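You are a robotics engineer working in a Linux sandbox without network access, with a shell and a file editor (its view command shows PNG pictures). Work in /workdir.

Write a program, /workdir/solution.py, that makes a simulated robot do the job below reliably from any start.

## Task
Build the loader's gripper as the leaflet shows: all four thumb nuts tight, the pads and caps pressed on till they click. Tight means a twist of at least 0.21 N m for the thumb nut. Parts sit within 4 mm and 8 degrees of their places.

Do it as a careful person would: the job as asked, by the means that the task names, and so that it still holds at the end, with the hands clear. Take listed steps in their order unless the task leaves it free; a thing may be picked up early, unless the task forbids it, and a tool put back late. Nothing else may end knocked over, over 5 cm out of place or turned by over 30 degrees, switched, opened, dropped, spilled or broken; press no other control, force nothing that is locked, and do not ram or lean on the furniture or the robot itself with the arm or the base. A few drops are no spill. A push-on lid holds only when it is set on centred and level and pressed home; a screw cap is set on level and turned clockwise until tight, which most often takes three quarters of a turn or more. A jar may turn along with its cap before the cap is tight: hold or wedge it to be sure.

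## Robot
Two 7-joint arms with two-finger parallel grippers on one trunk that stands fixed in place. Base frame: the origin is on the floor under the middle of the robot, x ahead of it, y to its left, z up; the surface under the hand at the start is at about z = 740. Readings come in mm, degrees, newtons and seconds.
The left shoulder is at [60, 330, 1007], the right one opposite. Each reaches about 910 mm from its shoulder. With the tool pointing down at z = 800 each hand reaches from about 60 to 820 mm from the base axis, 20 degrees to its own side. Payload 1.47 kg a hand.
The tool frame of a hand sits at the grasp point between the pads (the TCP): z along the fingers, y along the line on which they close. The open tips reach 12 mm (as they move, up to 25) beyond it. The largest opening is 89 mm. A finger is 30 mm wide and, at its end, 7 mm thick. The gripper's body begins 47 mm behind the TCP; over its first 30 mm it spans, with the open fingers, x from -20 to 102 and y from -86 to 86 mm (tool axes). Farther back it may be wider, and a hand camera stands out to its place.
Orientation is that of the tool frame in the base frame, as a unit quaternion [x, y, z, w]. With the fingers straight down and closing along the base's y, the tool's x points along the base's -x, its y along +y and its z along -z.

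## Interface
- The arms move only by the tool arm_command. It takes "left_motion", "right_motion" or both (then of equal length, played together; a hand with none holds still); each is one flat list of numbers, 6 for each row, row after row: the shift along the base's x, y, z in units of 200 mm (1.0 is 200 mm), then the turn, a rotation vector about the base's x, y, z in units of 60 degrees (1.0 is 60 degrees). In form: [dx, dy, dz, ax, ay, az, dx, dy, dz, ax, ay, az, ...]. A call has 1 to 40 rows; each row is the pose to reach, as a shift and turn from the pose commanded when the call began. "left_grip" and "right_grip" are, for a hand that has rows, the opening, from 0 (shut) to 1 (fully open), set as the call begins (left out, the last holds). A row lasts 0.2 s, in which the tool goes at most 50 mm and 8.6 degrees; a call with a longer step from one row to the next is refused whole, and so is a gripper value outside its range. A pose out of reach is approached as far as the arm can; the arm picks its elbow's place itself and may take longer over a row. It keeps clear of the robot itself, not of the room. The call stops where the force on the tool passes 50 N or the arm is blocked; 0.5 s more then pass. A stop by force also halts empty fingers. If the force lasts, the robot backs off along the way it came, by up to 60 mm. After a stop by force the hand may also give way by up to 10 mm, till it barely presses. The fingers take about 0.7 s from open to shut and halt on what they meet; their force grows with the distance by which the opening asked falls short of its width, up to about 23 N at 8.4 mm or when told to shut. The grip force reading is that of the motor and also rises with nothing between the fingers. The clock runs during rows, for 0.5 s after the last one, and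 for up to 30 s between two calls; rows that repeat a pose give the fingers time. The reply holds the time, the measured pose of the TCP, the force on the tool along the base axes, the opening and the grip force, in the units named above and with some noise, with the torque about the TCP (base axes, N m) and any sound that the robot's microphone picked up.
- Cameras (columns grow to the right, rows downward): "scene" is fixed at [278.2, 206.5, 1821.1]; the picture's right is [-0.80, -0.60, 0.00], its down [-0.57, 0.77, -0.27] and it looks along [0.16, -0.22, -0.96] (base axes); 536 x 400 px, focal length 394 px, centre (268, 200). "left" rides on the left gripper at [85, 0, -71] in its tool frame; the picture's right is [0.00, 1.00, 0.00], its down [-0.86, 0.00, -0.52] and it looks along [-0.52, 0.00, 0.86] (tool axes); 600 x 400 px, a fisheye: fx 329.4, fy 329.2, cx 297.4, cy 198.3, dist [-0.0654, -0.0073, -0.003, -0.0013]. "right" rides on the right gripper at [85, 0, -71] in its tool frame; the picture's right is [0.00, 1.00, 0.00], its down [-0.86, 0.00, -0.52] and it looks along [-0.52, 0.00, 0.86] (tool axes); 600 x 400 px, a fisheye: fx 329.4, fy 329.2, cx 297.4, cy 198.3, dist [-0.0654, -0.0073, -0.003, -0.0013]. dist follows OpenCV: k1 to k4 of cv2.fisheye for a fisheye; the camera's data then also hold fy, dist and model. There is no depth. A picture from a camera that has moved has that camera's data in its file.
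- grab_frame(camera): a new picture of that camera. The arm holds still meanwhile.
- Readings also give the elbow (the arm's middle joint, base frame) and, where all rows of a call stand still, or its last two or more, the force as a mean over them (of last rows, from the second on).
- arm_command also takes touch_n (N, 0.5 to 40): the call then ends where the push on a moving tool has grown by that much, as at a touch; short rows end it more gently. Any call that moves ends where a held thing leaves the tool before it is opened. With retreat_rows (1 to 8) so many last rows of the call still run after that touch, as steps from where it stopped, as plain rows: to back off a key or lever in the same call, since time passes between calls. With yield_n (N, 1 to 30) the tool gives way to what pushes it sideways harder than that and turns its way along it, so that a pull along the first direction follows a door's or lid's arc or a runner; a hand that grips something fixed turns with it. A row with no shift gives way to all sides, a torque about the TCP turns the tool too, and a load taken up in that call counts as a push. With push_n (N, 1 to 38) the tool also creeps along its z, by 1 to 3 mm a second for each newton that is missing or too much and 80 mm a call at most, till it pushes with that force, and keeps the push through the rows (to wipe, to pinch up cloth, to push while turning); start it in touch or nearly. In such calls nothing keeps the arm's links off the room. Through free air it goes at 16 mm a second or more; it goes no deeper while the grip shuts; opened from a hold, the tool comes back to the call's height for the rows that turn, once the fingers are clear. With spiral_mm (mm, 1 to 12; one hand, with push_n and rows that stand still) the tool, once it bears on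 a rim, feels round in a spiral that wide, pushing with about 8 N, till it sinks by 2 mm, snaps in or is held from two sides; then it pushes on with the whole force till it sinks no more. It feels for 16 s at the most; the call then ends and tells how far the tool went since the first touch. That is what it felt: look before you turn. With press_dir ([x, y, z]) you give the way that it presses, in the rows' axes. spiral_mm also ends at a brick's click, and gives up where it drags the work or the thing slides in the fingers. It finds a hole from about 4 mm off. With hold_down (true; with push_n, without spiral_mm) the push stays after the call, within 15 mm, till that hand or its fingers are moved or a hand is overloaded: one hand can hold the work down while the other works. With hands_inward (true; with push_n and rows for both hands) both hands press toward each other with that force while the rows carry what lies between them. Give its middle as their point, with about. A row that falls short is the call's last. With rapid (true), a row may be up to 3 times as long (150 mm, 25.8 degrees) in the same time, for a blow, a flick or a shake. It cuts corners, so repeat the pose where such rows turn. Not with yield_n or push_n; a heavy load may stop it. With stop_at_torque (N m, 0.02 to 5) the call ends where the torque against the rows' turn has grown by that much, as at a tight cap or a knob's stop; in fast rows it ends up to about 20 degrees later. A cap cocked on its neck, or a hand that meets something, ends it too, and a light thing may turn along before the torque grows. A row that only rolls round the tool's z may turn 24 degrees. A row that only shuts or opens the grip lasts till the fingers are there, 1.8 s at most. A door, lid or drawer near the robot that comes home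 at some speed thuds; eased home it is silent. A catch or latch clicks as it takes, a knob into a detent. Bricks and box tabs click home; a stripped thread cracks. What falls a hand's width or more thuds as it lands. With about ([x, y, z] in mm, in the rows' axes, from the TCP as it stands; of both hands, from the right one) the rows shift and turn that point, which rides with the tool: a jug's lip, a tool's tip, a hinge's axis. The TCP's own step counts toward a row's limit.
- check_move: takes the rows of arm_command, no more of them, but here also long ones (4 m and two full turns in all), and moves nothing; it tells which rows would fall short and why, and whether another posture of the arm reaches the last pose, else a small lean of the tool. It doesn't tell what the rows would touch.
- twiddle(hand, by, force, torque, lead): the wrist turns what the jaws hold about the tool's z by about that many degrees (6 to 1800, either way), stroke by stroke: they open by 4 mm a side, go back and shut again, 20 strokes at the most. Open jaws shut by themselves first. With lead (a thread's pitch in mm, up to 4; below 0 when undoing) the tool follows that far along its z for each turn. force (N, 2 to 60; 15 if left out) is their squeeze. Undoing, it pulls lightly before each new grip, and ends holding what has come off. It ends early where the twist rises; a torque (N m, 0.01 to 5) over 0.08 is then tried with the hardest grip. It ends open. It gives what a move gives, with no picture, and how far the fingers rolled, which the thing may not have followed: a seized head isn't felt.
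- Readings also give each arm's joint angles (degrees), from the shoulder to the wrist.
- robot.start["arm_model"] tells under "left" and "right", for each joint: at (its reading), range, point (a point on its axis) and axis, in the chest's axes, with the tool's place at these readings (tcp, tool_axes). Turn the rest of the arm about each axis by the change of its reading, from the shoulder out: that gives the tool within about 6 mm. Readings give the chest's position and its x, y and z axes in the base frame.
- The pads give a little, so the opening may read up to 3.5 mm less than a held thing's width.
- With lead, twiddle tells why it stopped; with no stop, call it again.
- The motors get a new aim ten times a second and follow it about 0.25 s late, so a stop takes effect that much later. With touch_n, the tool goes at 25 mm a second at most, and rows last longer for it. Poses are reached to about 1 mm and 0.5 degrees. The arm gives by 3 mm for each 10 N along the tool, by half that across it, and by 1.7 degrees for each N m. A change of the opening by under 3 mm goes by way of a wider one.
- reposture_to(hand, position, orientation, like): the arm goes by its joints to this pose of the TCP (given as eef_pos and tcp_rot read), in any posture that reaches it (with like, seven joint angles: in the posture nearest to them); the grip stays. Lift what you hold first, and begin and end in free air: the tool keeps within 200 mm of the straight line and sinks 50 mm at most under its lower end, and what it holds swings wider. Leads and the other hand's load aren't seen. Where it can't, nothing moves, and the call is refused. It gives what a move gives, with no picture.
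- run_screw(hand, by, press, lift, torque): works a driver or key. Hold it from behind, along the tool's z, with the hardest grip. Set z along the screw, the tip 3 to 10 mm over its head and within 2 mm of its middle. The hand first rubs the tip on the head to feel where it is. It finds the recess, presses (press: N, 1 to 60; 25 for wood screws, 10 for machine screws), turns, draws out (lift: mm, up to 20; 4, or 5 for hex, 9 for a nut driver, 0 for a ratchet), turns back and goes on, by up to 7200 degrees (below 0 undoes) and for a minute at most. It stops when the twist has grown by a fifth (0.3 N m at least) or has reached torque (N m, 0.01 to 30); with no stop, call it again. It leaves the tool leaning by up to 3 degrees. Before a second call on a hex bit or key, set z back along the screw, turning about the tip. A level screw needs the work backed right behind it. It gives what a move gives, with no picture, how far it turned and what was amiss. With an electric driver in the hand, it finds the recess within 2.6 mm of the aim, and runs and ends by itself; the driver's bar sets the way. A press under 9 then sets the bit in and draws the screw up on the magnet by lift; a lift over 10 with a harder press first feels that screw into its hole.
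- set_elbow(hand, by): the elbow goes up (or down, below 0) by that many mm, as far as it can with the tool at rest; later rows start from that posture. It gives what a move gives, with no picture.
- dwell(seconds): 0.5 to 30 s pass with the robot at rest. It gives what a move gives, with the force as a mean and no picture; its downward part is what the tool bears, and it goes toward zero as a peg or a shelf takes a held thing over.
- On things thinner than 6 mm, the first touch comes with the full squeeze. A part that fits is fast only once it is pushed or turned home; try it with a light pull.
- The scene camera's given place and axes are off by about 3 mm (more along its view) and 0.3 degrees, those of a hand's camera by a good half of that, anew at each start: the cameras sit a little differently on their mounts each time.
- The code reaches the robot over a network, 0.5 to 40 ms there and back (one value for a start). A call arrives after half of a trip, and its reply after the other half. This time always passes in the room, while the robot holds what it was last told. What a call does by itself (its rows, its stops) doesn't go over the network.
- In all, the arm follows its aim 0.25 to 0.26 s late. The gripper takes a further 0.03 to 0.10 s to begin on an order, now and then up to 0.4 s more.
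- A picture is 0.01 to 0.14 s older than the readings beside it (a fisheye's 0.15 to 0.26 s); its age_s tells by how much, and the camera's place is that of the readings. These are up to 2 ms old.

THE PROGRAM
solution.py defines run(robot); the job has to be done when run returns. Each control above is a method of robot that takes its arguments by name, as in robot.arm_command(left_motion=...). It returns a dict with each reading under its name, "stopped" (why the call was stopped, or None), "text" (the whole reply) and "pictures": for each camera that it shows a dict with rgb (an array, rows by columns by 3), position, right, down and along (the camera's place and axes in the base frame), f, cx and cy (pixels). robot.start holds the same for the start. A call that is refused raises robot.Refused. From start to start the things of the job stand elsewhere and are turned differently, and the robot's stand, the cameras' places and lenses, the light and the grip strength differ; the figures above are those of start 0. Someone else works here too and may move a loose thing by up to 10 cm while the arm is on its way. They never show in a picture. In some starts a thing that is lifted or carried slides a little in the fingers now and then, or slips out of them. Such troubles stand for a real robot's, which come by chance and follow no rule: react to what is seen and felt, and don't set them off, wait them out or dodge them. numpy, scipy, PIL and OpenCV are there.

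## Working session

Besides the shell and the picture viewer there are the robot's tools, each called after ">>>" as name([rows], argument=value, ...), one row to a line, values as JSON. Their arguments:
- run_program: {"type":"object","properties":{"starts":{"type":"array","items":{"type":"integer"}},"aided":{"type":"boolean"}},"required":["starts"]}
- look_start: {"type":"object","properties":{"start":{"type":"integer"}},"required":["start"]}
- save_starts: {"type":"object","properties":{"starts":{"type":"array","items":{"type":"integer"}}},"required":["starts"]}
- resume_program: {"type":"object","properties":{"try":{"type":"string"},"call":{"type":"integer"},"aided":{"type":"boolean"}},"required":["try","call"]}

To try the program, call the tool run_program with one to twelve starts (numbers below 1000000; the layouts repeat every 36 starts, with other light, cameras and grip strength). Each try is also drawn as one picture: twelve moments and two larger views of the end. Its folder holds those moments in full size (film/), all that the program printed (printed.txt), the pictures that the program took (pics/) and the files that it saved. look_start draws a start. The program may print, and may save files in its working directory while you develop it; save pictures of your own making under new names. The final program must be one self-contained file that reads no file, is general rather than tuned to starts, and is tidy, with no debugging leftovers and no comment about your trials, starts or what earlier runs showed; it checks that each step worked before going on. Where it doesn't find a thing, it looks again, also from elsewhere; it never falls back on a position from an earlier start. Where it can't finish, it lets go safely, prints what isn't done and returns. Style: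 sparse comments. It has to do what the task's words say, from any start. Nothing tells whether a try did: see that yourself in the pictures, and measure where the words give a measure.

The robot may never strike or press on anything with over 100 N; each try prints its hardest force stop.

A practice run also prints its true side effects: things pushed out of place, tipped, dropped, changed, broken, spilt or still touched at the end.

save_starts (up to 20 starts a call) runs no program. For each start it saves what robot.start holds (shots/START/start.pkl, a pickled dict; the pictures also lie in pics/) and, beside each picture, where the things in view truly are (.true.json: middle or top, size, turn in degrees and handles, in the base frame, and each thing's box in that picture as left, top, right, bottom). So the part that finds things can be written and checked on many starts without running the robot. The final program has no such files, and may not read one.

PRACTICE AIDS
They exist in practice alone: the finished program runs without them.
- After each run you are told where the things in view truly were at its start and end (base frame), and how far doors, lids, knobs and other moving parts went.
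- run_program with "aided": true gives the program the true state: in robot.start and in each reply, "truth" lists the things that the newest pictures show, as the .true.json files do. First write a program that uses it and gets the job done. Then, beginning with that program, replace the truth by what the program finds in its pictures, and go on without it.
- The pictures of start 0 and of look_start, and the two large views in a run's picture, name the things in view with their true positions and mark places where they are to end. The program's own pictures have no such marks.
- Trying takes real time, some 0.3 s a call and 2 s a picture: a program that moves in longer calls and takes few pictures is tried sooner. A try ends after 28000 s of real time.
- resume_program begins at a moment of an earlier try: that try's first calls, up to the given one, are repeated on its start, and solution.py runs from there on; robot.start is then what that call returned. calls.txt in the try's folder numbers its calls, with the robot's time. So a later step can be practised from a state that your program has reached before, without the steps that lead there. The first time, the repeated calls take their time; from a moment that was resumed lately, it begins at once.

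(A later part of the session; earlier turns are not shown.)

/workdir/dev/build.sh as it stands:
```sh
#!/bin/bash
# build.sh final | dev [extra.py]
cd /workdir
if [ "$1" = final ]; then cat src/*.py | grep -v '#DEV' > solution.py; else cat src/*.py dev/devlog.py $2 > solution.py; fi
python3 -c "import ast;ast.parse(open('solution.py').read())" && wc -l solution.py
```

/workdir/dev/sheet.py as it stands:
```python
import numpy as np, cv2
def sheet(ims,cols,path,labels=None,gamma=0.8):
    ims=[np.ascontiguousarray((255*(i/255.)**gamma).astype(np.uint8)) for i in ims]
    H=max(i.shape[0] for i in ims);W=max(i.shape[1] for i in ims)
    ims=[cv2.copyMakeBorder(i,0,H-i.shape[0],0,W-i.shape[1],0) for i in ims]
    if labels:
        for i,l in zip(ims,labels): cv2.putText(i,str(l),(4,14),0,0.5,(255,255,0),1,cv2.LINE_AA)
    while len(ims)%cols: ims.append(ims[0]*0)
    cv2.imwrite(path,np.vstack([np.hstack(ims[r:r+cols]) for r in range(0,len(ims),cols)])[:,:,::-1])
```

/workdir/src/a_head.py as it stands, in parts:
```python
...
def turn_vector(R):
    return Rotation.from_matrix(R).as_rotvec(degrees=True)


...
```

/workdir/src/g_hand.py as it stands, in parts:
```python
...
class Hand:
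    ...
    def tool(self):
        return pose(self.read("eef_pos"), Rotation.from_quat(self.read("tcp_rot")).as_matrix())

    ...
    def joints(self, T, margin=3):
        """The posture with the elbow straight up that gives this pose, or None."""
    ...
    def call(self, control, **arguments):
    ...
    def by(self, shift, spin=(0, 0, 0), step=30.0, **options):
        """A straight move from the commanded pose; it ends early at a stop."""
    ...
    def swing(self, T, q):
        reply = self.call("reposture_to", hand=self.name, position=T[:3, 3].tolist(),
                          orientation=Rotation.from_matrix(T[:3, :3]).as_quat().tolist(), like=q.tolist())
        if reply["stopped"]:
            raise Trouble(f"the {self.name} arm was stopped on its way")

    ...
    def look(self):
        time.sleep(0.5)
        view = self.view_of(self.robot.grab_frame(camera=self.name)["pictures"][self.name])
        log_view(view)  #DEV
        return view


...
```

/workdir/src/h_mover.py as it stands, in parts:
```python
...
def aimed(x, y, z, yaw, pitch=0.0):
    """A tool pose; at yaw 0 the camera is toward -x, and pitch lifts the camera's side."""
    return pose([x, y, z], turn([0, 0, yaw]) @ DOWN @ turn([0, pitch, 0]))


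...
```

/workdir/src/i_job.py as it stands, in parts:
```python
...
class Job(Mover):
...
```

>>> run_program(starts=[0])

```text
start 0: the program crashed; ended at 124 s after 72 calls; force stops 0; side effects: none; picture: runs/008_start0/film.png
truly, at the start (base frame, mm): air cylinder middle [676.0, 316.0, 761.0], turned 20.0 degrees; slide rail middle [727.0, 183.0, 745.0], turned -86.0 degrees; flanged bush middle [355.0, 386.0, 751.0], turned -68.0 degrees; finger lever middle [388.0, 117.0, 755.0], turned -109.0 degrees; toggle link middle [466.0, -237.0, 746.0], turned -158.0 degrees; spacer sleeve middle [689.0, -217.0, 749.0], turned -100.0 degrees; flanged bush middle [457.0, 325.0, 751.0], turned -179.0 degrees; finger lever middle [379.0, -149.0, 755.0], turned -79.0 degrees; toggle link middle [445.0, -378.0, 746.0], turned 162.0 degrees; spacer sleeve middle [479.0, -305.0, 749.0], turned 91.0 degrees; cover plate middle [586.0, -367.0, 745.0], turned 11.0 degrees; jaw pad middle [716.0, -72.0, 751.0], turned -23.0 degrees; port cap middle [461.0, -23.0, 753.0], turned 164.0 degrees; jaw pad middle [690.0, -134.0, 751.0], turned -22.0 degrees; port cap middle [516.0, 241.0, 753.0], turned -154.0 degrees; thumb nut middle [708.0, -350.0, 758.0], turned -156.0 degrees
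truly, at the end (base frame, mm): air cylinder middle [676.0, 318.0, 761.0], turned 19.0 degrees; slide rail middle [575.0, -100.0, 777.0], turned 90.0 degrees; finger lever middle [388.0, 117.0, 755.0], turned -109.0 degrees; toggle link middle [466.0, -237.0, 746.0], turned -158.0 degrees; spacer sleeve middle [689.0, -217.0, 749.0], turned -100.0 degrees; flanged bush middle [457.0, 325.0, 751.0], turned -179.0 degrees; finger lever middle [379.0, -149.0, 755.0], turned -79.0 degrees; toggle link middle [445.0, -378.0, 746.0], turned 162.0 degrees; spacer sleeve middle [479.0, -305.0, 749.0], turned 91.0 degrees; cover plate middle [586.0, -367.0, 745.0], turned 11.0 degrees; jaw pad middle [716.0, -72.0, 751.0], turned -23.0 degrees; port cap middle [461.0, -23.0, 753.0], turned 164.0 degrees; jaw pad middle [690.0, -134.0, 751.0], turned -22.0 degrees; port cap middle [516.0, 241.0, 753.0], turned -154.0 degrees; thumb nut middle [708.0, -350.0, 758.0], turned -156.0 degrees; thumb nut middle [695.0, -282.0, 758.0], turned -113.0 degrees
Traceback (most recent call last):
  File "solution.py", line 1134, in run
    h = job.mount("air cylinder", F @ flat(STUD_X, 0, PLATE), STUD_TOP)
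  File "solution.py", line 1098, in mount
    self.insert(grip.hand, seat, entry - top, (clear or entry) - top)
    ~~~~~~~~~~~^^^^^^^^^^^^^^^^^^^^^^^^^^^^^^^^^^^^^^^^^^^^^^^^^^^^^^
  File "solution.py", line 1052, in insert
    cost, S = self.seating(hand, part, hand.hold, seat)
              ~~~~~~~~~~~~^^^^^^^^^^^^^^^^^^^^^^^^^^^^^
  File "solution.py", line 951, in seating
    things, opening = self.bench.things(part), part.kit.width + 8
                                               ^^^^^^^^
AttributeError: 'NoneType' object has no attribute 'kit'
```

```bash
cd /workdir/runs/008_start0; grep -v '^new' log.txt | cut -c1-260 | sed -n 1,110p; ls
```

```text
base [574.7, -24.73, 740.0] -89.82
  #1 t=7.6 r repo {} -> [290.1, -360.0, 1059.3] F [0.3, -0.2, -0.3] M [-0.04, -0.02, -0.01] w 88.4 j3/7 [-0.2, -7.0]  
  #2 t=9.1 l repo {} -> [574.4, 26.1, 889.9] F [-0.2, -0.1, -0.4] M [-0.05, -0.03, -0.03] w 88.8 j3/7 [-1.1, -135.1]  
  #3 look left [574.81, 25.31, 889.91]
  #4 t=12.3 l repo {} -> [574.5, 25.3, 889.9] F [-0.5, 0.0, -0.1] M [0.0, -0.01, 0.02] w 88.8 j3/7 [0.5, -44.7]  
  #5 look left [574.64, 25.78, 889.67]
  #6 t=15.4 l repo {} -> [574.3, 25.3, 889.9] F [0.0, -0.2, -0.1] M [0.0, 0.0, 0.01] w 88.8 j3/7 [-0.4, 44.7]  
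  #7 look left [574.41, 25.77, 889.98]
  #8 t=18.5 l repo {} -> [575.0, 25.2, 890.3] F [0.4, 0.1, 0.4] M [0.02, 0.02, 0.0] w 88.8 j3/7 [-1.0, 134.5]  
  #9 look left [574.74, 25.64, 890.05]
  #10 t=22.7 l repo {} -> [289.8, 360.1, 1059.9] F [0.4, 1.0, -0.6] M [-0.01, 0.0, 0.01] w 88.8 j3/7 [-0.3, -6.9]  
  #11 t=26.4 r repo {} -> [575.4, -44.9, 889.7] F [-0.2, 0.2, -0.3] M [0.01, -0.02, -0.03] w 88.4 j3/7 [-0.8, 134.9]  
  #12 look right [575.05, -45.21, 889.61]
  #13 t=29.5 r repo {} -> [574.7, -44.8, 890.0] F [0.6, 1.0, -0.4] M [-0.03, 0.02, -0.01] w 88.4 j3/7 [0.7, 45.2]  
  #14 look right [574.51, -44.7, 889.66]
  #15 t=32.6 r repo {} -> [574.7, -44.5, 889.9] F [0.5, 1.3, -0.1] M [0.02, -0.01, 0.0] w 88.4 j3/7 [1.8, -44.3]  
  #16 look right [574.77, -44.75, 889.58]
  #17 t=35.8 r repo {} -> [574.9, -45.2, 889.8] F [0.0, 0.0, 0.2] M [0.01, 0.01, 0.0] w 88.4 j3/7 [0.5, -135.2]  
  #18 look right [574.19, -44.95, 889.66]
calibrated [0.15, -0.25, -0.26, 0.38, 0.24, -1.26, -0.19, -0.07, 0.11, -0.2, 0.03, 0.7, 0.04, 0.09, 0.07] 0.41
base [574.84, -24.98, 740.0] -90.08
  #19 t=52.3 l arm_ {'left_grip': 0.38, 'left_motion': ([0.0, 0.0, 0.0, 0.0, 0.0, 0.0], 1)} -> [289.9, 359.9, 1059.9] F [0.7, 1.3, -0.7] M [0.03, -0.01, -0.01] w 33.9 j3/7 [-0.3, -7.3]  
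  #20 t=55.7 r repo {} -> [289.8, -360.5, 1059.5] F [0.2, 0.0, 0.3] M [0.03, -0.01, -0.01] w 88.4 j3/7 [-0.2, -7.4]  
  #21 t=59.7 l repo {} -> [727.0, 183.1, 827.2] F [-0.6, -0.4, -0.3] M [-0.01, 0.03, 0.02] w 33.9 j3/7 [1.0, -163.5]  
  #22 look left [726.64, 183.65, 827.51]
pre slide rail [726.96, 183.77, 740.0] [0.07, 0.4, 0.0] 3.48
  #23 t=61.8 l arm_ {'left_motion': ([-0.0, 0.7, -15.9, 0.0, -0.2, -0.2], 1)} -> [725.3, 184.2, 811.8] F [-0.1, -0.6, -0.5] M [-0.04, 0.03, -0.05] w 33.9 j3/7 [1.3, -163.9]  
  #24 t=64.3 l arm_ {'touch_n': 4, 'left_motion': ([1.7, -0.4, -44.7, 0.1, 0.5, 0.3], 9)} -> [728.6, 183.6, 766.8] F [-0.3, 0.3, -0.4] M [0.0, 0.0, -0.02] w 33.9 j3/7 [1.6, -163.3]  
  #25 t=65.4 l arm_ {'left_grip': 0.0, 'left_motion': ([0.0, 0.0, 0.0, 0.0, 0.0, 0.0], 1)} -> [728.8, 184.3, 766.1] F [-0.6, -0.1, 0.0] M [-0.02, 0.02, 0.0] w 18.1 j3/7 [1.5, -163.4]  
  #26 look left [728.54, 184.52, 766.25]
hold [1.33, 0.17, 26.26] [0.0, 0.0, 27.1] [0.09, -0.3, -0.12] 0.85
  #27 t=68.5 l arm_ {'left_motion': ([0.0, 0.0, 120.0, 0.0, 0.0, 0.0], 4)} -> [728.0, 183.5, 885.8] F [-0.6, 0.1, 0.0] M [0.01, -0.01, 0.02] w 18.1 j3/7 [0.5, -163.8]  
  #28 t=73.2 l repo {} -> [573.5, -98.7, 886.1] F [0.2, 1.4, 0.1] M [-0.01, 0.0, 0.01] w 18.1 j3/7 [0.0, 39.5]  
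  #29 t=74.2 l arm_ {'left_motion': ([-0.2, -0.1, -58.8, 0.3, 0.0, 0.1], 2)} -> [572.5, -98.6, 828.4] F [0.4, -0.6, 0.0] M [0.03, 0.0, -0.02] w 18.1 j3/7 [-0.1, 40.1]  
  #30 t=75.1 l arm_ {'left_motion': ([0.8, -0.2, -19.1, -0.1, -0.1, -0.3], 2)} -> [573.4, -99.2, 807.7] F [0.7, -0.2, 0.2] M [-0.03, 0.02, -0.01] w 18.1 j3/7 [0.0, 39.6]  
  #31 look left [573.3, -98.77, 808.15]
in hand [-0.02, 0.04, 0.02] [-0.01, 0.05, 0.11] 0.99
in hand [-0.23, 0.04, 0.32] [-0.03, -0.05, 0.12] 0.97
fixture here [-0.06, 0.31, 0.0] 0.74
correct [0.02, 0.04, 1.13] [-0.11, -0.01, 0.32]
  #32 t=76.6 l arm_ {'left_motion': ([0.0, 0.0, 1.1, -0.1, -0.0, 0.3], 1)} -> [573.9, -98.3, 809.2] F [0.5, 0.2, 0.0] M [-0.01, 0.0, -0.02] w 18.1 j3/7 [-0.1, 40.0]  
  #33 look left [574.01, -98.18, 809.03]
in hand [-0.02, 0.04, 0.02] [-0.0, 0.05, 0.14] 0.99
in hand [-0.21, 0.03, 0.29] [-0.01, -0.03, 0.14] 0.97
fixture here [-0.21, 0.39, 0.0] 0.68
correct [-0.69, -0.56, 0.25] [-0.12, -0.0, -0.14]
  #34 t=78.1 l arm_ {'left_motion': ([-0.7, -0.6, 0.2, -0.1, -0.0, -0.1], 1)} -> [573.0, -99.1, 808.9] F [0.4, 0.1, -0.1] M [0.03, 0.0, 0.08] w 18.1 j3/7 [-0.1, 40.1]  
  #35 look left [573.3, -98.99, 809.04]
in hand [-0.01, 0.03, 0.02] [-0.0, 0.06, 0.15] 0.99
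in hand [-0.16, 0.03, 0.24] [-0.01, 0.02, 0.15] 0.98
fixture here [0.0, 0.13, 0.0] 0.71
correct [0.01, 0.25, 0.24] [-0.12, -0.0, -0.14]
  #36 t=79.6 l arm_ {'left_motion': ([0.0, 0.3, 0.2, -0.1, -0.0, -0.1], 1)} -> [573.1, -99.0, 809.7] F [-0.1, 0.3, -0.5] M [-0.02, 0.0, 0.01] w 18.1 j3/7 [0.1, 39.5]  
  #37 t=81.8 l arm_ {'touch_n': 8, 'left_motion': ([-0.0, -0.0, -8.0, 0.0, 0.0, 0.0], 8)} -> [573.2, -99.0, 801.1] F [0.1, 0.4, -0.1] M [-0.01, -0.01, -0.01] w 18.1 j3/7 [0.1, 39.5]  
  #38 t=84.0 l arm_ {'touch_n': 6, 'left_motion': ([-0.0, -0.0, -9.0, 0.0, 0.0, 0.0], 9)} -> [573.0, -99.6, 798.1] F [0.6, 0.6, 0.5] M [0.04, 0.06, 0.01] w 18.1 j3/7 [0.1, 39.5] stopped in row 8 (left hand): the force on the tool changed by as much as was aske
SEAT slide rail -0.18
  #39 t=84.8 l arm_ {'left_motion': ([0.0, 0.0, 0.2, 0.0, 0.0, 0.0], 1)} -> [572.9, -99.5, 798.1] F [1.7, -0.1, 0.3] M [-0.02, 0.0, -0.01] w 18.1 j3/7 [0.1, 39.6]  
  #40 t=85.7 l arm_ {'left_grip': 0.29, 'left_motion': ([0.0, 0.0, 0.0, 0.0, 0.0, 0.0], 1)} -> [572.9, -99.6, 798.1] F [-0.6, 0.2, 0.0] M [-0.02, -0.01, -0.02] w 25.9 j3/7 [0.1, 39.6]  
  #41 t=86.6 l arm_ {'left_motion': ([0.0, 0.0, 40.0, 0.0, 0.0, 0.0], 2)} -> [572.9, -99.2, 840.4] F [0.4, 0.5, 1.0] M [0.04, 0.03, 0.0] w 25.9 j3/7 [0.1, 39.6]  
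  #42 look left [572.96, -98.96, 840.02]
done slide rail [74.52, 0.07, 32.0] -90.39 0.9
  #43 t=88.8 l arm_ {'left_grip': 0.57, 'left_motion': ([0.0, 0.0, 0.0, 0.0, 0.0, 0.0], 1)} -> [572.9, -99.2, 840.0] F [0.1, 0.2, 0.2] M [0.0, -0.01, -0.02] w 50.1 j3/7 [0.1, 39.6]  
  #44 t=89.8 l arm_ {'left_motion': ([0.0, 0.0, 26.7, 0.0, 0.0, 0.0], 1)} -> [572.0, -100.9, 866.4] F [-0.2, -0.6, 0.1] M [-0.02, 0.0, 0.0] w 50.1 j3/7 [0.2, 39.7]  
  #45 t=92.1 l repo {} -> [665.9, 312.6, 866.4] F [-0.6, -0.1, -0.3] M [-0.02, -0.01, -0.01] w 50.1 j3/7 [-0.3, 21.4]  
  #46 t=93.8 l arm_ {'left_motion': ([-0.2, 0.7, -39.7, -0.1, -0.0, -0.1], 2)} -> [665.7, 314.9, 826.7] F [0.4, -0.3, 0.6] M [-0.02, -0.01, -0.01] w 50.1 j3/7 [-0.4, 21.2]  
  #47 look left [665.92, 315.03, 826.96]
pre air cylinder [656.56, 309.66, 740.0] [0.24, -0.31, 0.0] 19.59
  #48 t=95.8 l arm_ {'left_motion': ([0.3, -1.9, -16.0, -0.1, -0.0, -0.2], 1)} -> [666.0, 312.3, 810.8] F [-0.2, -0.2, -0.4] M [0.02, 0.0, -0.02] w 50.1 j3/7 [-0.1, 20.7]  
  #49 t=97.8 l arm_ {'touch_n': 4, 'left_motion': ([-0.0, 0.7, -32.1, 0.1, -0.1, 0.2], 7)} -> [665.9, 313.6, 778.2] F [0.4, -0.2, 0.5] M [0.0, 0.03, -0.02] w 50.1 j3/7 [-0.1, 20.4]  
  #50 t=98.7 l arm_ {'left_grip': 0.0, 'left_motion': ([0.0, 0.0, 0.0, 0.0, 0.0, 0.0], 1)} -> [666.0, 313.6, 778.2] F [-0.2, 0.3, 0.8] M [-0.14, -0.03, 0.01] w 36.0 j3/7 [-0.2, 20.9]  
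  #51 t=99.6 l arm_ {'left_grip': 0.57, 'left_motion': ([0.0, 0.0, 0.0, 0.0, 0.0, 0.0], 1)} -> [666.0, 313.6, 778.2] F [-0.4, -0.2, 0.0] M [0.0, -0.04, 0.01] w 50.3 j3/7 [-0.2, 20.9]  
TROUBLE the fingers missed the air cylinder
  #52 t=100.9 l arm_ {'left_motion': ([0.0, 0.0, 40.0, 0.0, 0.0, 0.0], 2)} -> [664.8, 313.3, 819.4] F [0.0, 1.0, 0.1] M [0.01, -0.01, 0.03] w 50.3 j3/7 [-0.3, 20.9]  
  #53 t=101.7 l repo {} -> [666.0, 312.6, 826.5] F [-0.2, -0.8, 0.4] M [0.05, 0.03, 0.01] w 50.3 j3/7 [-0.4, 21.3]  
  #54 look left [666.19, 313.29, 826.53]
pre air cylinder [656.41, 310.38, 740.0] [-0.15, 0.72, 0.0] 19.61
  #55 t=103.6 l arm_ {'left_motion': ([-0.2, 1.1, -15.8, -0.2, -0.2, -0.1], 1)} -> [664.9, 313.7, 812.4] F [0.1, 0.3, 0.5] M [0.01, -0.03, 0.05] w 50.3 j3/7 [-0.3, 20.8]  
  #56 t=105.6 l arm_ {'touch_n': 4, 'left_motion': ([0.9, 0.0, -33.7, 0.3, 0.2, -0.2], 7)} -> [667.0, 314.4, 776.8] F [-0.1, 0.2, -0.1] M [-0.01, 0.01, -0.03] w 50.3 j3/7 [-0.5, 20.7]  
  #57 t=106.7 l arm_ {'left_grip': 0.0, 'left_motion': ([0.0, 0.0, 0.0, 0.0, 0.0, 0.0], 1)} -> [667.0, 314.1, 776.9] F [-0.8, -1.2, 1.1] M [0.09, 0.08, 0.09] w 36.2 j3/7 [-0.4, 20.6]  
  #58 t=107.7 l arm_ {'left_grip': 0.57, 'left_motion': ([0.0, 0.0, 0.0, 0.0, 0.0, 0.0], 1)} -> [666.9, 314.2, 776.8] F [1.0, -0.4, -0.2] M [-0.01, 0.0, 0.02] w 50.3 j3/7 [-0.4, 20.6]  
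TROUBLE the fingers missed the air cylinder
  #59 t=109.1 l arm_ {'left_motion': ([0.0, 0.0, 40.0, 0.0, 0.0, 0.0], 2)} -> [666.9, 312.4, 816.9] F [0.5, 0.1, -0.4] M [0.04, -0.06, -0.02] w 50.3 j3/7 [-0.5, 20.8]  
  #60 t=109.8 l repo {} -> [666.2, 314.2, 826.6] F [0.2, 1.0, 0.3] M [-0.02, -0.02, -0.03] w 50.3 j3/7 [-0.6, 21.1]  
  #61 look left [666.34, 314.2, 827.12]
pre air cylinder [656.15, 310.87, 740.0] [-0.26, 0.49, 0.0] 19.31
  #62 t=111.8 l arm_ {'left_motion': ([-0.6, -0.0, -15.9, -0.2, -0.3, -0.5], 1)} -> [665.0, 315.1, 812.1] F [0.6, -0.2, 0.5] M [0.02, 0.0, 0.0] w 50.3 j3/7 [-0.3, 20.0]  
  #63 t=113.8 l arm_ {'touch_n': 4, 'left_motion': ([0.6, -0.9, -33.4, 0.3, 0.2, 0.2], 7)} -> [666.1, 312.6, 777.2] F [-0.5, 0.2, 0.4] M [0.03, 0.0, 0.01] w 50.3 j3/7 [-0.5, 20.5]  
  #64 t=115.2 l arm_ {'left_grip': 0.0, 'left_motion': ([0.0, 0.0, 0.0, 0.0, 0.0, 0.0], 1)} -> [666.1, 313.0, 777.3] F [-1.5, -0.6, -0.2] M [-0.06, -0.01, 0.0] w 35.9 j3/7 [-0.6, 20.9]  
  #65 t=116.2 l arm_ {'left_grip': 0.57, 'left_motion': ([0.0, 0.0, 0.0, 0.0, 0.0, 0.0], 1)} -> [666.2, 312.9, 777.3] F [0.2, 0.5, -0.7] M [0.0, 0.03, 0.0] w 50.2 j3/7 [-0.6, 20.9]  
TROUBLE the fingers missed the air cylinder
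  #66 t=117.6 l arm_ {'left_motion': ([0.0, 0.0, 40.0, 0.0, 0.0, 0.0], 2)} -> [666.3, 311.8, 817.6] F [-0.6, 0.4, 0.0] M [-0.01, 0.04, 0.03] w 50.2 j3/7 [-0.7, 21.0]  
  #67 t=118.4 l repo {} -> [666.1, 314.3, 826.7] F [0.0, 0.7, 0.8] M [-0.01, 0.0, 0.05] w 50.2 j3/7 [-0.7, 20.8]  
  #68 look left [666.02, 314.43, 826.65]
pre air cylinder [656.7, 309.77, 740.0] [0.56, -1.1, 0.0] 19.27
  #69 t=120.3 l arm_ {'left_motion': ([0.0, -1.2, -16.0, -0.2, -0.2, -0.2], 1)} -> [666.5, 312.4, 811.0] F [0.0, -0.8, 0.7] M [-0.01, -0.04, 0.02] w 50.2 j3/7 [-0.4, 20.1]  
  #70 t=122.2 l arm_ {'touch_n': 4, 'left_motion': ([-0.4, 0.7, -32.3, 0.2, 0.2, 0.4], 7)} -> [665.6, 312.9, 778.5] F [-0.1, -0.6, 0.9] M [-0.01, 0.01, -0.03] w 50.2 j3/7 [-0.5, 20.5]  
  #71 t=123.2 l arm_ {'left_grip': 0.0, 'left_motion': ([0.0, 0.0, 0.0, 0.0, 0.0, 0.0], 1)} -> [665.0, 313.6, 778.8] F [-0.6, -0.3, 0.1] M [-0.12, -0.01, -0.06] w 36.2 j3/7 [-0.7, 20.7]  
  #72 t=124.1 l arm_ {'left_grip': 0.57, 'left_motion': ([0.0, 0.0, 0.0, 0.0, 0.0, 0.0], 1)} -> [665.0, 313.6, 778.8] F [-0.3, -0.2, 0.6] M [0.03, 0.0, -0.01] w 50.4 j3/7 [-0.7, 20.7]  
TROUBLE the fingers missed the air cylinder
calls.txt
dbg_022_pre.jpg
dbg_026_grip.jpg
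dbg_031_hand.jpg
dbg_033_hand.jpg
dbg_035_hand.jpg
dbg_042_done.jpg
dbg_047_pre.jpg
dbg_054_pre.jpg
dbg_061_pre.jpg
dbg_068_pre.jpg
film
film.png
log.txt
pics
printed.txt
solution.py
```

```bash
cd /workdir && cat > dev/x2.py <<'E'


def run(robot):
    job = Job(robot)
    out = open('servo.txt', 'w')
    r = job.hands[1]
    T = aimed(290, -360, 1060, 180); r.swing(T, r.joints(T))
    h = job.hands[0]
    T = aimed(600, 0, 900, 100); h.swing(T, h.joints(T))
    aim = T[:3, 3].copy()
    def rep(tag):
        t = h.tool()
        print(tag, np.round(aim - T[:3, 3], 2), 'err', np.round(t[:3, 3] - aim, 2), 'rot', np.round(turn_vector(t[:3, :3] @ T[:3, :3].T), 2), file=out)
    def go(d, tag, **k):
        nonlocal aim
        h.by(np.array(d, float), **k); aim = aim + d; rep(tag)
    def dw(n, s=0.5):
        for i in range(n): h.call('dwell', seconds=s); rep('  dwell')
    def cam():
        v = h.look(); print('  cam err', np.round(v.tool[:3, 3] - aim, 2), 'rot', np.round(turn_vector(v.tool[:3, :3] @ T[:3, :3].T), 2), file=out)
    rep('swing'); dw(5); cam(); cam(); cam(); dw(2, 3); cam()
    go([0, 0, -20], 'fast down'); dw(3); cam()
    go([0, 0, -8], 'slow down', step=1); dw(2); cam()
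    go([0, 0, -8], 'slow down', step=1); dw(2); cam()
    go([0, 0, 36], 'fast up'); dw(3); cam()
    for k in range(2):
        for s in (1, -1):
            for i in range(4): go(np.eye(3)[k] * 0.3 * s, 'step')
            cam()
    for i in range(3):
        go([0, 0, -10], 'down', step=2); cam()
        go([0, 0, 10], 'up', step=2); cam()
E
dev/build.sh dev dev/x2.py
```

```text
1157 solution.py
```

>>> run_program(starts=[0])

```text
start 0: the program ran to its end; ended at 66 s after 63 calls; force stops 0; side effects: none; picture: runs/009_start0/film.png
truly, at the start (base frame, mm): air cylinder middle [676.0, 316.0, 761.0], turned 20.0 degrees; slide rail middle [727.0, 183.0, 745.0], turned -86.0 degrees; flanged bush middle [355.0, 386.0, 751.0], turned -68.0 degrees; finger lever middle [388.0, 117.0, 755.0], turned -109.0 degrees; toggle link middle [466.0, -237.0, 746.0], turned -158.0 degrees; spacer sleeve middle [689.0, -217.0, 749.0], turned -100.0 degrees; flanged bush middle [457.0, 325.0, 751.0], turned -179.0 degrees; finger lever middle [379.0, -149.0, 755.0], turned -79.0 degrees; toggle link middle [445.0, -378.0, 746.0], turned 162.0 degrees; spacer sleeve middle [479.0, -305.0, 749.0], turned 91.0 degrees; cover plate middle [586.0, -367.0, 745.0], turned 11.0 degrees; jaw pad middle [716.0, -72.0, 751.0], turned -23.0 degrees; port cap middle [461.0, -23.0, 753.0], turned 164.0 degrees; jaw pad middle [690.0, -134.0, 751.0], turned -22.0 degrees; port cap middle [516.0, 241.0, 753.0], turned -154.0 degrees; thumb nut middle [708.0, -350.0, 758.0], turned -156.0 degrees
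truly, at the end (base frame, mm): air cylinder middle [676.0, 316.0, 761.0], turned 20.0 degrees; slide rail middle [727.0, 183.0, 745.0], turned -86.0 degrees; flanged bush middle [355.0, 386.0, 751.0], turned -68.0 degrees; finger lever middle [388.0, 117.0, 755.0], turned -109.0 degrees; toggle link middle [466.0, -237.0, 746.0], turned -158.0 degrees; spacer sleeve middle [689.0, -217.0, 749.0], turned -100.0 degrees; flanged bush middle [457.0, 325.0, 751.0], turned -179.0 degrees; finger lever middle [379.0, -149.0, 755.0], turned -79.0 degrees; toggle link middle [445.0, -378.0, 746.0], turned 162.0 degrees; spacer sleeve middle [479.0, -305.0, 749.0], turned 91.0 degrees; cover plate middle [586.0, -367.0, 745.0], turned 11.0 degrees; jaw pad middle [716.0, -72.0, 751.0], turned -23.0 degrees; port cap middle [461.0, -23.0, 753.0], turned 164.0 degrees; jaw pad middle [690.0, -134.0, 751.0], turned -22.0 degrees; port cap middle [516.0, 241.0, 753.0], turned -154.0 degrees; thumb nut middle [708.0, -350.0, 758.0], turned -156.0 degrees
```

```bash
cd /workdir/runs/009_start0; cat servo.txt
```

```text
swing [0. 0. 0.] err [0.2 0.2 0.6] rot [0.06 0.25 0.23]
  dwell [0. 0. 0.] err [ 0.2  0.2 -0.2] rot [ 0.07  0.09 -0.02]
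  dwell [0. 0. 0.] err [ 0.2  0.2 -0.2] rot [ 0.06  0.25 -0.02]
  dwell [0. 0. 0.] err [ 0.2  0.2 -0.2] rot [ 0.07  0.09 -0.02]
  dwell [0. 0. 0.] err [ 0.2  0.2 -0.2] rot [ 0.07  0.09 -0.02]
  dwell [0. 0. 0.] err [ 0.2  0.2 -0.2] rot [ 0.07  0.09 -0.02]
  cam err [ 0.43  0.33 -0.51] rot [0.1  0.13 0.03]
  cam err [ 0.43  0.33 -0.52] rot [0.1  0.13 0.04]
  cam err [ 0.43  0.33 -0.52] rot [0.1  0.13 0.04]
  dwell [0. 0. 0.] err [ 0.2  0.2 -0.2] rot [ 0.07  0.09 -0.02]
  dwell [0. 0. 0.] err [ 0.2  0.2 -0.2] rot [ 0.07  0.09 -0.02]
  cam err [ 0.43  0.33 -0.51] rot [0.1  0.13 0.04]
fast down [  0.   0. -20.] err [ 0.4  0.2 -0.3] rot [ 0.06  0.25 -0.02]
  dwell [  0.   0. -20.] err [ 0.5 -0.   0. ] rot [ 0.07  0.09 -0.02]
  dwell [  0.   0. -20.] err [ 0.5 -0.  -0.1] rot [ 0.06  0.25 -0.02]
  dwell [  0.   0. -20.] err [ 0.5 -0.  -0.1] rot [ 0.06  0.25 -0.02]
  cam err [ 0.53  0.03 -0.02] rot [0.1  0.12 0.04]
slow down [  0.   0. -28.] err [ 0.2  0.2 -0.2] rot [ 0.06  0.25 -0.02]
  dwell [  0.   0. -28.] err [ 0.2  0.2 -0.1] rot [ 0.07  0.09 -0.02]
  dwell [  0.   0. -28.] err [ 0.2  0.2 -0.2] rot [ 0.06  0.25 -0.02]
  cam err [ 0.02  0.34 -0.  ] rot [0.11 0.13 0.04]
slow down [  0.   0. -36.] err [-0.3 -0.5  0.1] rot [ 0.06  0.25 -0.02]
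  dwell [  0.   0. -36.] err [-0.2 -0.4  0.3] rot [ 0.07  0.09 -0.02]
  dwell [  0.   0. -36.] err [-0.2 -0.4  0.3] rot [ 0.06  0.25 -0.02]
  cam err [-0.28  0.04  0.2 ] rot [0.11 0.14 0.03]
fast up [0. 0. 0.] err [ 0.7 -2.  -0.1] rot [ 0.07  0.09 -0.02]
  dwell [0. 0. 0.] err [ 0.6 -2.1 -0.1] rot [ 0.06  0.25 -0.02]
  dwell [0. 0. 0.] err [ 0.6 -2.1 -0.1] rot [ 0.07  0.09 -0.02]
  dwell [0. 0. 0.] err [ 0.6 -2.1 -0.1] rot [ 0.07  0.09 -0.02]
  cam err [ 0.55 -2.06 -0.11] rot [0.11 0.13 0.02]
step [0.3 0.  0. ] err [-0.2 -1.2 -0.1] rot [ 0.07  0.09 -0.02]
step [0.6 0.  0. ] err [ 0.2 -0.6 -0.2] rot [0.06 0.25 0.14]
step [0.9 0.  0. ] err [-0.2 -0.7 -0.2] rot [ 0.06  0.25 -0.02]
step [1.2 0.  0. ] err [ 0.5 -0.2  0. ] rot [ 0.07  0.09 -0.02]
  cam err [0.56 0.12 0.07] rot [0.1  0.11 0.03]
step [0.9 0.  0. ] err [ 0.8 -0.3  0. ] rot [ 0.07  0.09 -0.02]
step [0.6 0.  0. ] err [-0.6 -0.   0.3] rot [ 0.07  0.09 -0.02]
step [0.3 0.  0. ] err [-0.2 -0.   0.1] rot [ 0.06  0.25 -0.02]
step [0. 0. 0.] err [-0.4  0.9 -0.2] rot [ 0.06  0.25 -0.02]
  cam err [-0.46  1.04  0.1 ] rot [0.11 0.13 0.02]
step [0.  0.3 0. ] err [-0.4  0.5 -0.2] rot [ 0.06  0.25 -0.02]
step [0.  0.6 0. ] err [-0.4  0.2 -0.1] rot [ 0.06  0.25 -0.02]
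step [0.  0.9 0. ] err [-0.4 -0.1 -0.2] rot [ 0.06  0.25 -0.02]
step [0.  1.2 0. ] err [0.6 0.4 0.1] rot [ 0.07  0.09 -0.02]
  cam err [ 0.44  0.53 -0.01] rot [0.11 0.12 0.03]
step [0.  0.9 0. ] err [-0.6 -0.2 -0.2] rot [ 0.06  0.25 -0.02]
step [0.  0.6 0. ] err [ 0.3 -0.7  0.2] rot [ 0.07  0.09 -0.02]
step [0.  0.3 0. ] err [0.2 0.1 0.3] rot [ 0.07  0.09 -0.02]
step [ 0. -0.  0.] err [ 0.8 -0.6  0.3] rot [ 0.06  0.25 -0.02]
  cam err [ 0.82 -0.06  0.31] rot [0.12 0.13 0.04]
down [  0.  -0. -10.] err [0.5 0.2 0.6] rot [ 0.06  0.25 -0.02]
  cam err [0.55 0.14 0.79] rot [0.11 0.13 0.02]
up [ 0. -0.  0.] err [-0.4  0.9  0.5] rot [ 0.07  0.09 -0.02]
  cam err [0.15 0.82 0.27] rot [0.09 0.13 0.02]
down [  0.  -0. -10.] err [ 0.3 -0.1  0.1] rot [ 0.07  0.09 -0.02]
  cam err [0.24 0.23 0.09] rot [0.11 0.13 0.02]
up [ 0. -0.  0.] err [0.  0.2 0.5] rot [ 0.07  0.09 -0.02]
  cam err [-0.24  0.65  0.4 ] rot [0.12 0.11 0.03]
down [  0.  -0. -10.] err [ 1.1  0.1 -0.1] rot [ 0.06  0.25 -0.02]
  cam err [1.23 0.22 0.47] rot [0.09 0.13 0.03]
up [ 0. -0.  0.] err [ 0.3 -0.6  0.1] rot [ 0.07  0.09 -0.02]
  cam err [ 0.17 -0.28  0.16] rot [0.09 0.12 0.01]
```

```bash
cd /workdir
python3 -c "
import cv2,numpy as np
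a=[cv2.imread('runs/008_start0/'+f) for f in ('dbg_047_pre.jpg','dbg_035_hand.jpg')]
cv2.imwrite('v/a.png',np.hstack([a[0][100:700,150:1050],a[1][100:700,150:1050]]))"; cat dev/fitdims.py; head -5 runs/008_start0/calls.txt; ls runs/008_start0/pics | head -20
```

```text
import pickle,sys
for f in ('a_head','b_solid','d_view'): exec(open(f'/workdir/src/{f}.py').read())
from sheet import sheet
L=pickle.load(open('/workdir/runs/004_start0/log_e2.pkl','rb'))
FING=[block(-16,16,44,60,-50,13),block(-16,16,-60,-44,-50,13),block(-20,20,44,90,-50,-15),block(-20,20,-90,-44,-50,-15),block(-20,25,-60,60,-120,-47)]
V=[View(l['pic'],np.zeros(6),[(FING,pose(l['pos'],l['rot']))]) for l in L]
def draw(v,solids,T,s=2,box=None):
    P,t=v.edges(solids,T); uv=v.project(apply(T,P))
    im=cv2.resize(v.rgb,None,fx=s,fy=s,interpolation=cv2.INTER_CUBIC)
    for p in (uv+0.5)*s-0.5: cv2.circle(im,(int(p[0]*16),int(p[1]*16)),12,(0,255,0),-1,cv2.LINE_AA,4)
    if box:
        a=np.maximum(((uv.min(0)-box)*s).astype(int),0); b=((uv.max(0)+box)*s).astype(int); im=im[a[1]:b[1],a[0]:b[0]]
    return im
def fitall(model,d0,p0,idx,fix,freefix=False,reaches=(6,4,3,2,2,1.5,1.5),fixed=()):
    names=[k for k in d0 if k not in fixed]; hands=['left','right']
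    x=np.r_[p0,[d0[k] for k in names],fix['left'],fix['right']]; n=3+len(names); x0=x.copy()
    prior=np.r_[10,10,10,[2.]*len(names),([2,2,2,.3,.3,.3] if freefix else [1e-4]*6)*2]
    def un(x):
        for i in idx: V[i].correct(x[n:n+6] if L[i]['h']=='left' else x[n+6:])
        return model({**d0,**dict(zip(names,x[3:n]))}),flat(x[0],x[1],TABLE,x[2])
    for reach in reaches:
        S,T=un(x); obs=[]
        for i in idx:
            v=V[i]; eye=apply(inverse(T),v.eye)
            P,t=(np.vstack(a) for a in zip(*(s.edges(eye) for s in S))); X=apply(T,P)
            ok=v.inside(v.project(X))&~v.hidden(X,[(S,T)],-.3)&~v.hidden(X,v.covers,1)
            obs.append((v,eye,ok,*v.search(X[ok],t[ok]@T[:3,:3].T,reach)))
        def res(x):
            S,T=un(x); out=[]
            for v,eye,ok,q,nn,w in obs:
                P=np.vstack([s.edges(eye)[0] for s in S])[ok]
                out.append(((v.project(apply(T,P))-q)*nn).sum(1))
            return np.concatenate(out)
        W=np.concatenate([o[-1] for o in obs])
        x,r,H=solve(res,W,x,prior,reach/3,x0)
    sd=np.sqrt(np.diag(np.linalg.inv(H)))*0.5
    print('pose',np.round(x[:3],2),'median res',np.median(np.abs(r[W>.5])).round(3),'per view',[round(float(np.median(np.abs(a[o[-1]>.5]))),2) for a,o in zip(np.split(r,np.cumsum([len(o[-1]) for o in obs])[:-1]),obs)])
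    print('  ',' '.join(f'{k}={v:.2f}({s:.2f})' for k,v,s in zip(names,x[3:n],sd[3:n])))
    if freefix: print(np.round(x[n:],3),np.round(sd[n:],3))
    return (*un(x),dict(left=x[n:n+6],right=x[n+6:]))
def fixture(d):
    S=[block(d['s0'],d['s1'],-d['sy'],d['sy'],0,d['sz']),block(d['p0'],d['p1'],-d['py'],d['py'],d['pz0'],d['pz']),block(d['r0'],d['r1'],-d['ry'],d['ry'],d['sz'],d['rz']),
       rod(0,0,d['fr'],d['f0'],d['f1'],frame=along_x(d['fz']))]
    for s in (1,-1):
        S+=[rod(0,s*d['posty'],d['postr'],d['pz'],d['postz']),rod(d['studx'],s*d['study'],d['studr'],d['pz'],d['studz']),rod(d['dowx'],s*d['dowy'],d['dowr'],d['pz'],d['dowz'])]
    return S
if __name__=='__main__':
    d=dict(s0=-196,s1=184,sy=70,sz=5,p0=-177,p1=86.5,py=56,pz0=20,pz=30,r0=142,r1=162,ry=40,rz=40,fr=32,f0=-187,f1=-177,fz=40,posty=36,postr=4,postz=91,studx=-135,study=40,studr=4,studz=52,dowx=73.5,dowy=12,dowr=3,dowz=39)
    idx=list(range(10))+list(range(27,35))
    S,T,fix=fitall(fixture,d,[574.5,-25.2,-90],idx,dict(left=np.zeros(6),right=np.zeros(6)),True,(8,6,4,3,2,2,1.5))
    pickle.dump(fix,open('/workdir/dev/fix0.pkl','wb'))
    sheet([draw(V[i],S,T,1.5) for i in (0,2,5,31)],2,'/workdir/v/a.png')
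1 7.6 s reposture_to
2 9.1 s reposture_to
3 9.7 s grab_frame
4 12.3 s reposture_to
5 12.8 s grab_frame
000_left.json
000_left.png
000_right.json
000_right.png
000_scene.json
000_scene.png
004_left.json
004_left.png
006_left.json
006_left.png
009_left.json
009_left.png
012_left.json
012_left.png
016_right.json
016_right.png
018_right.json
018_right.png
021_right.json
021_right.png
```

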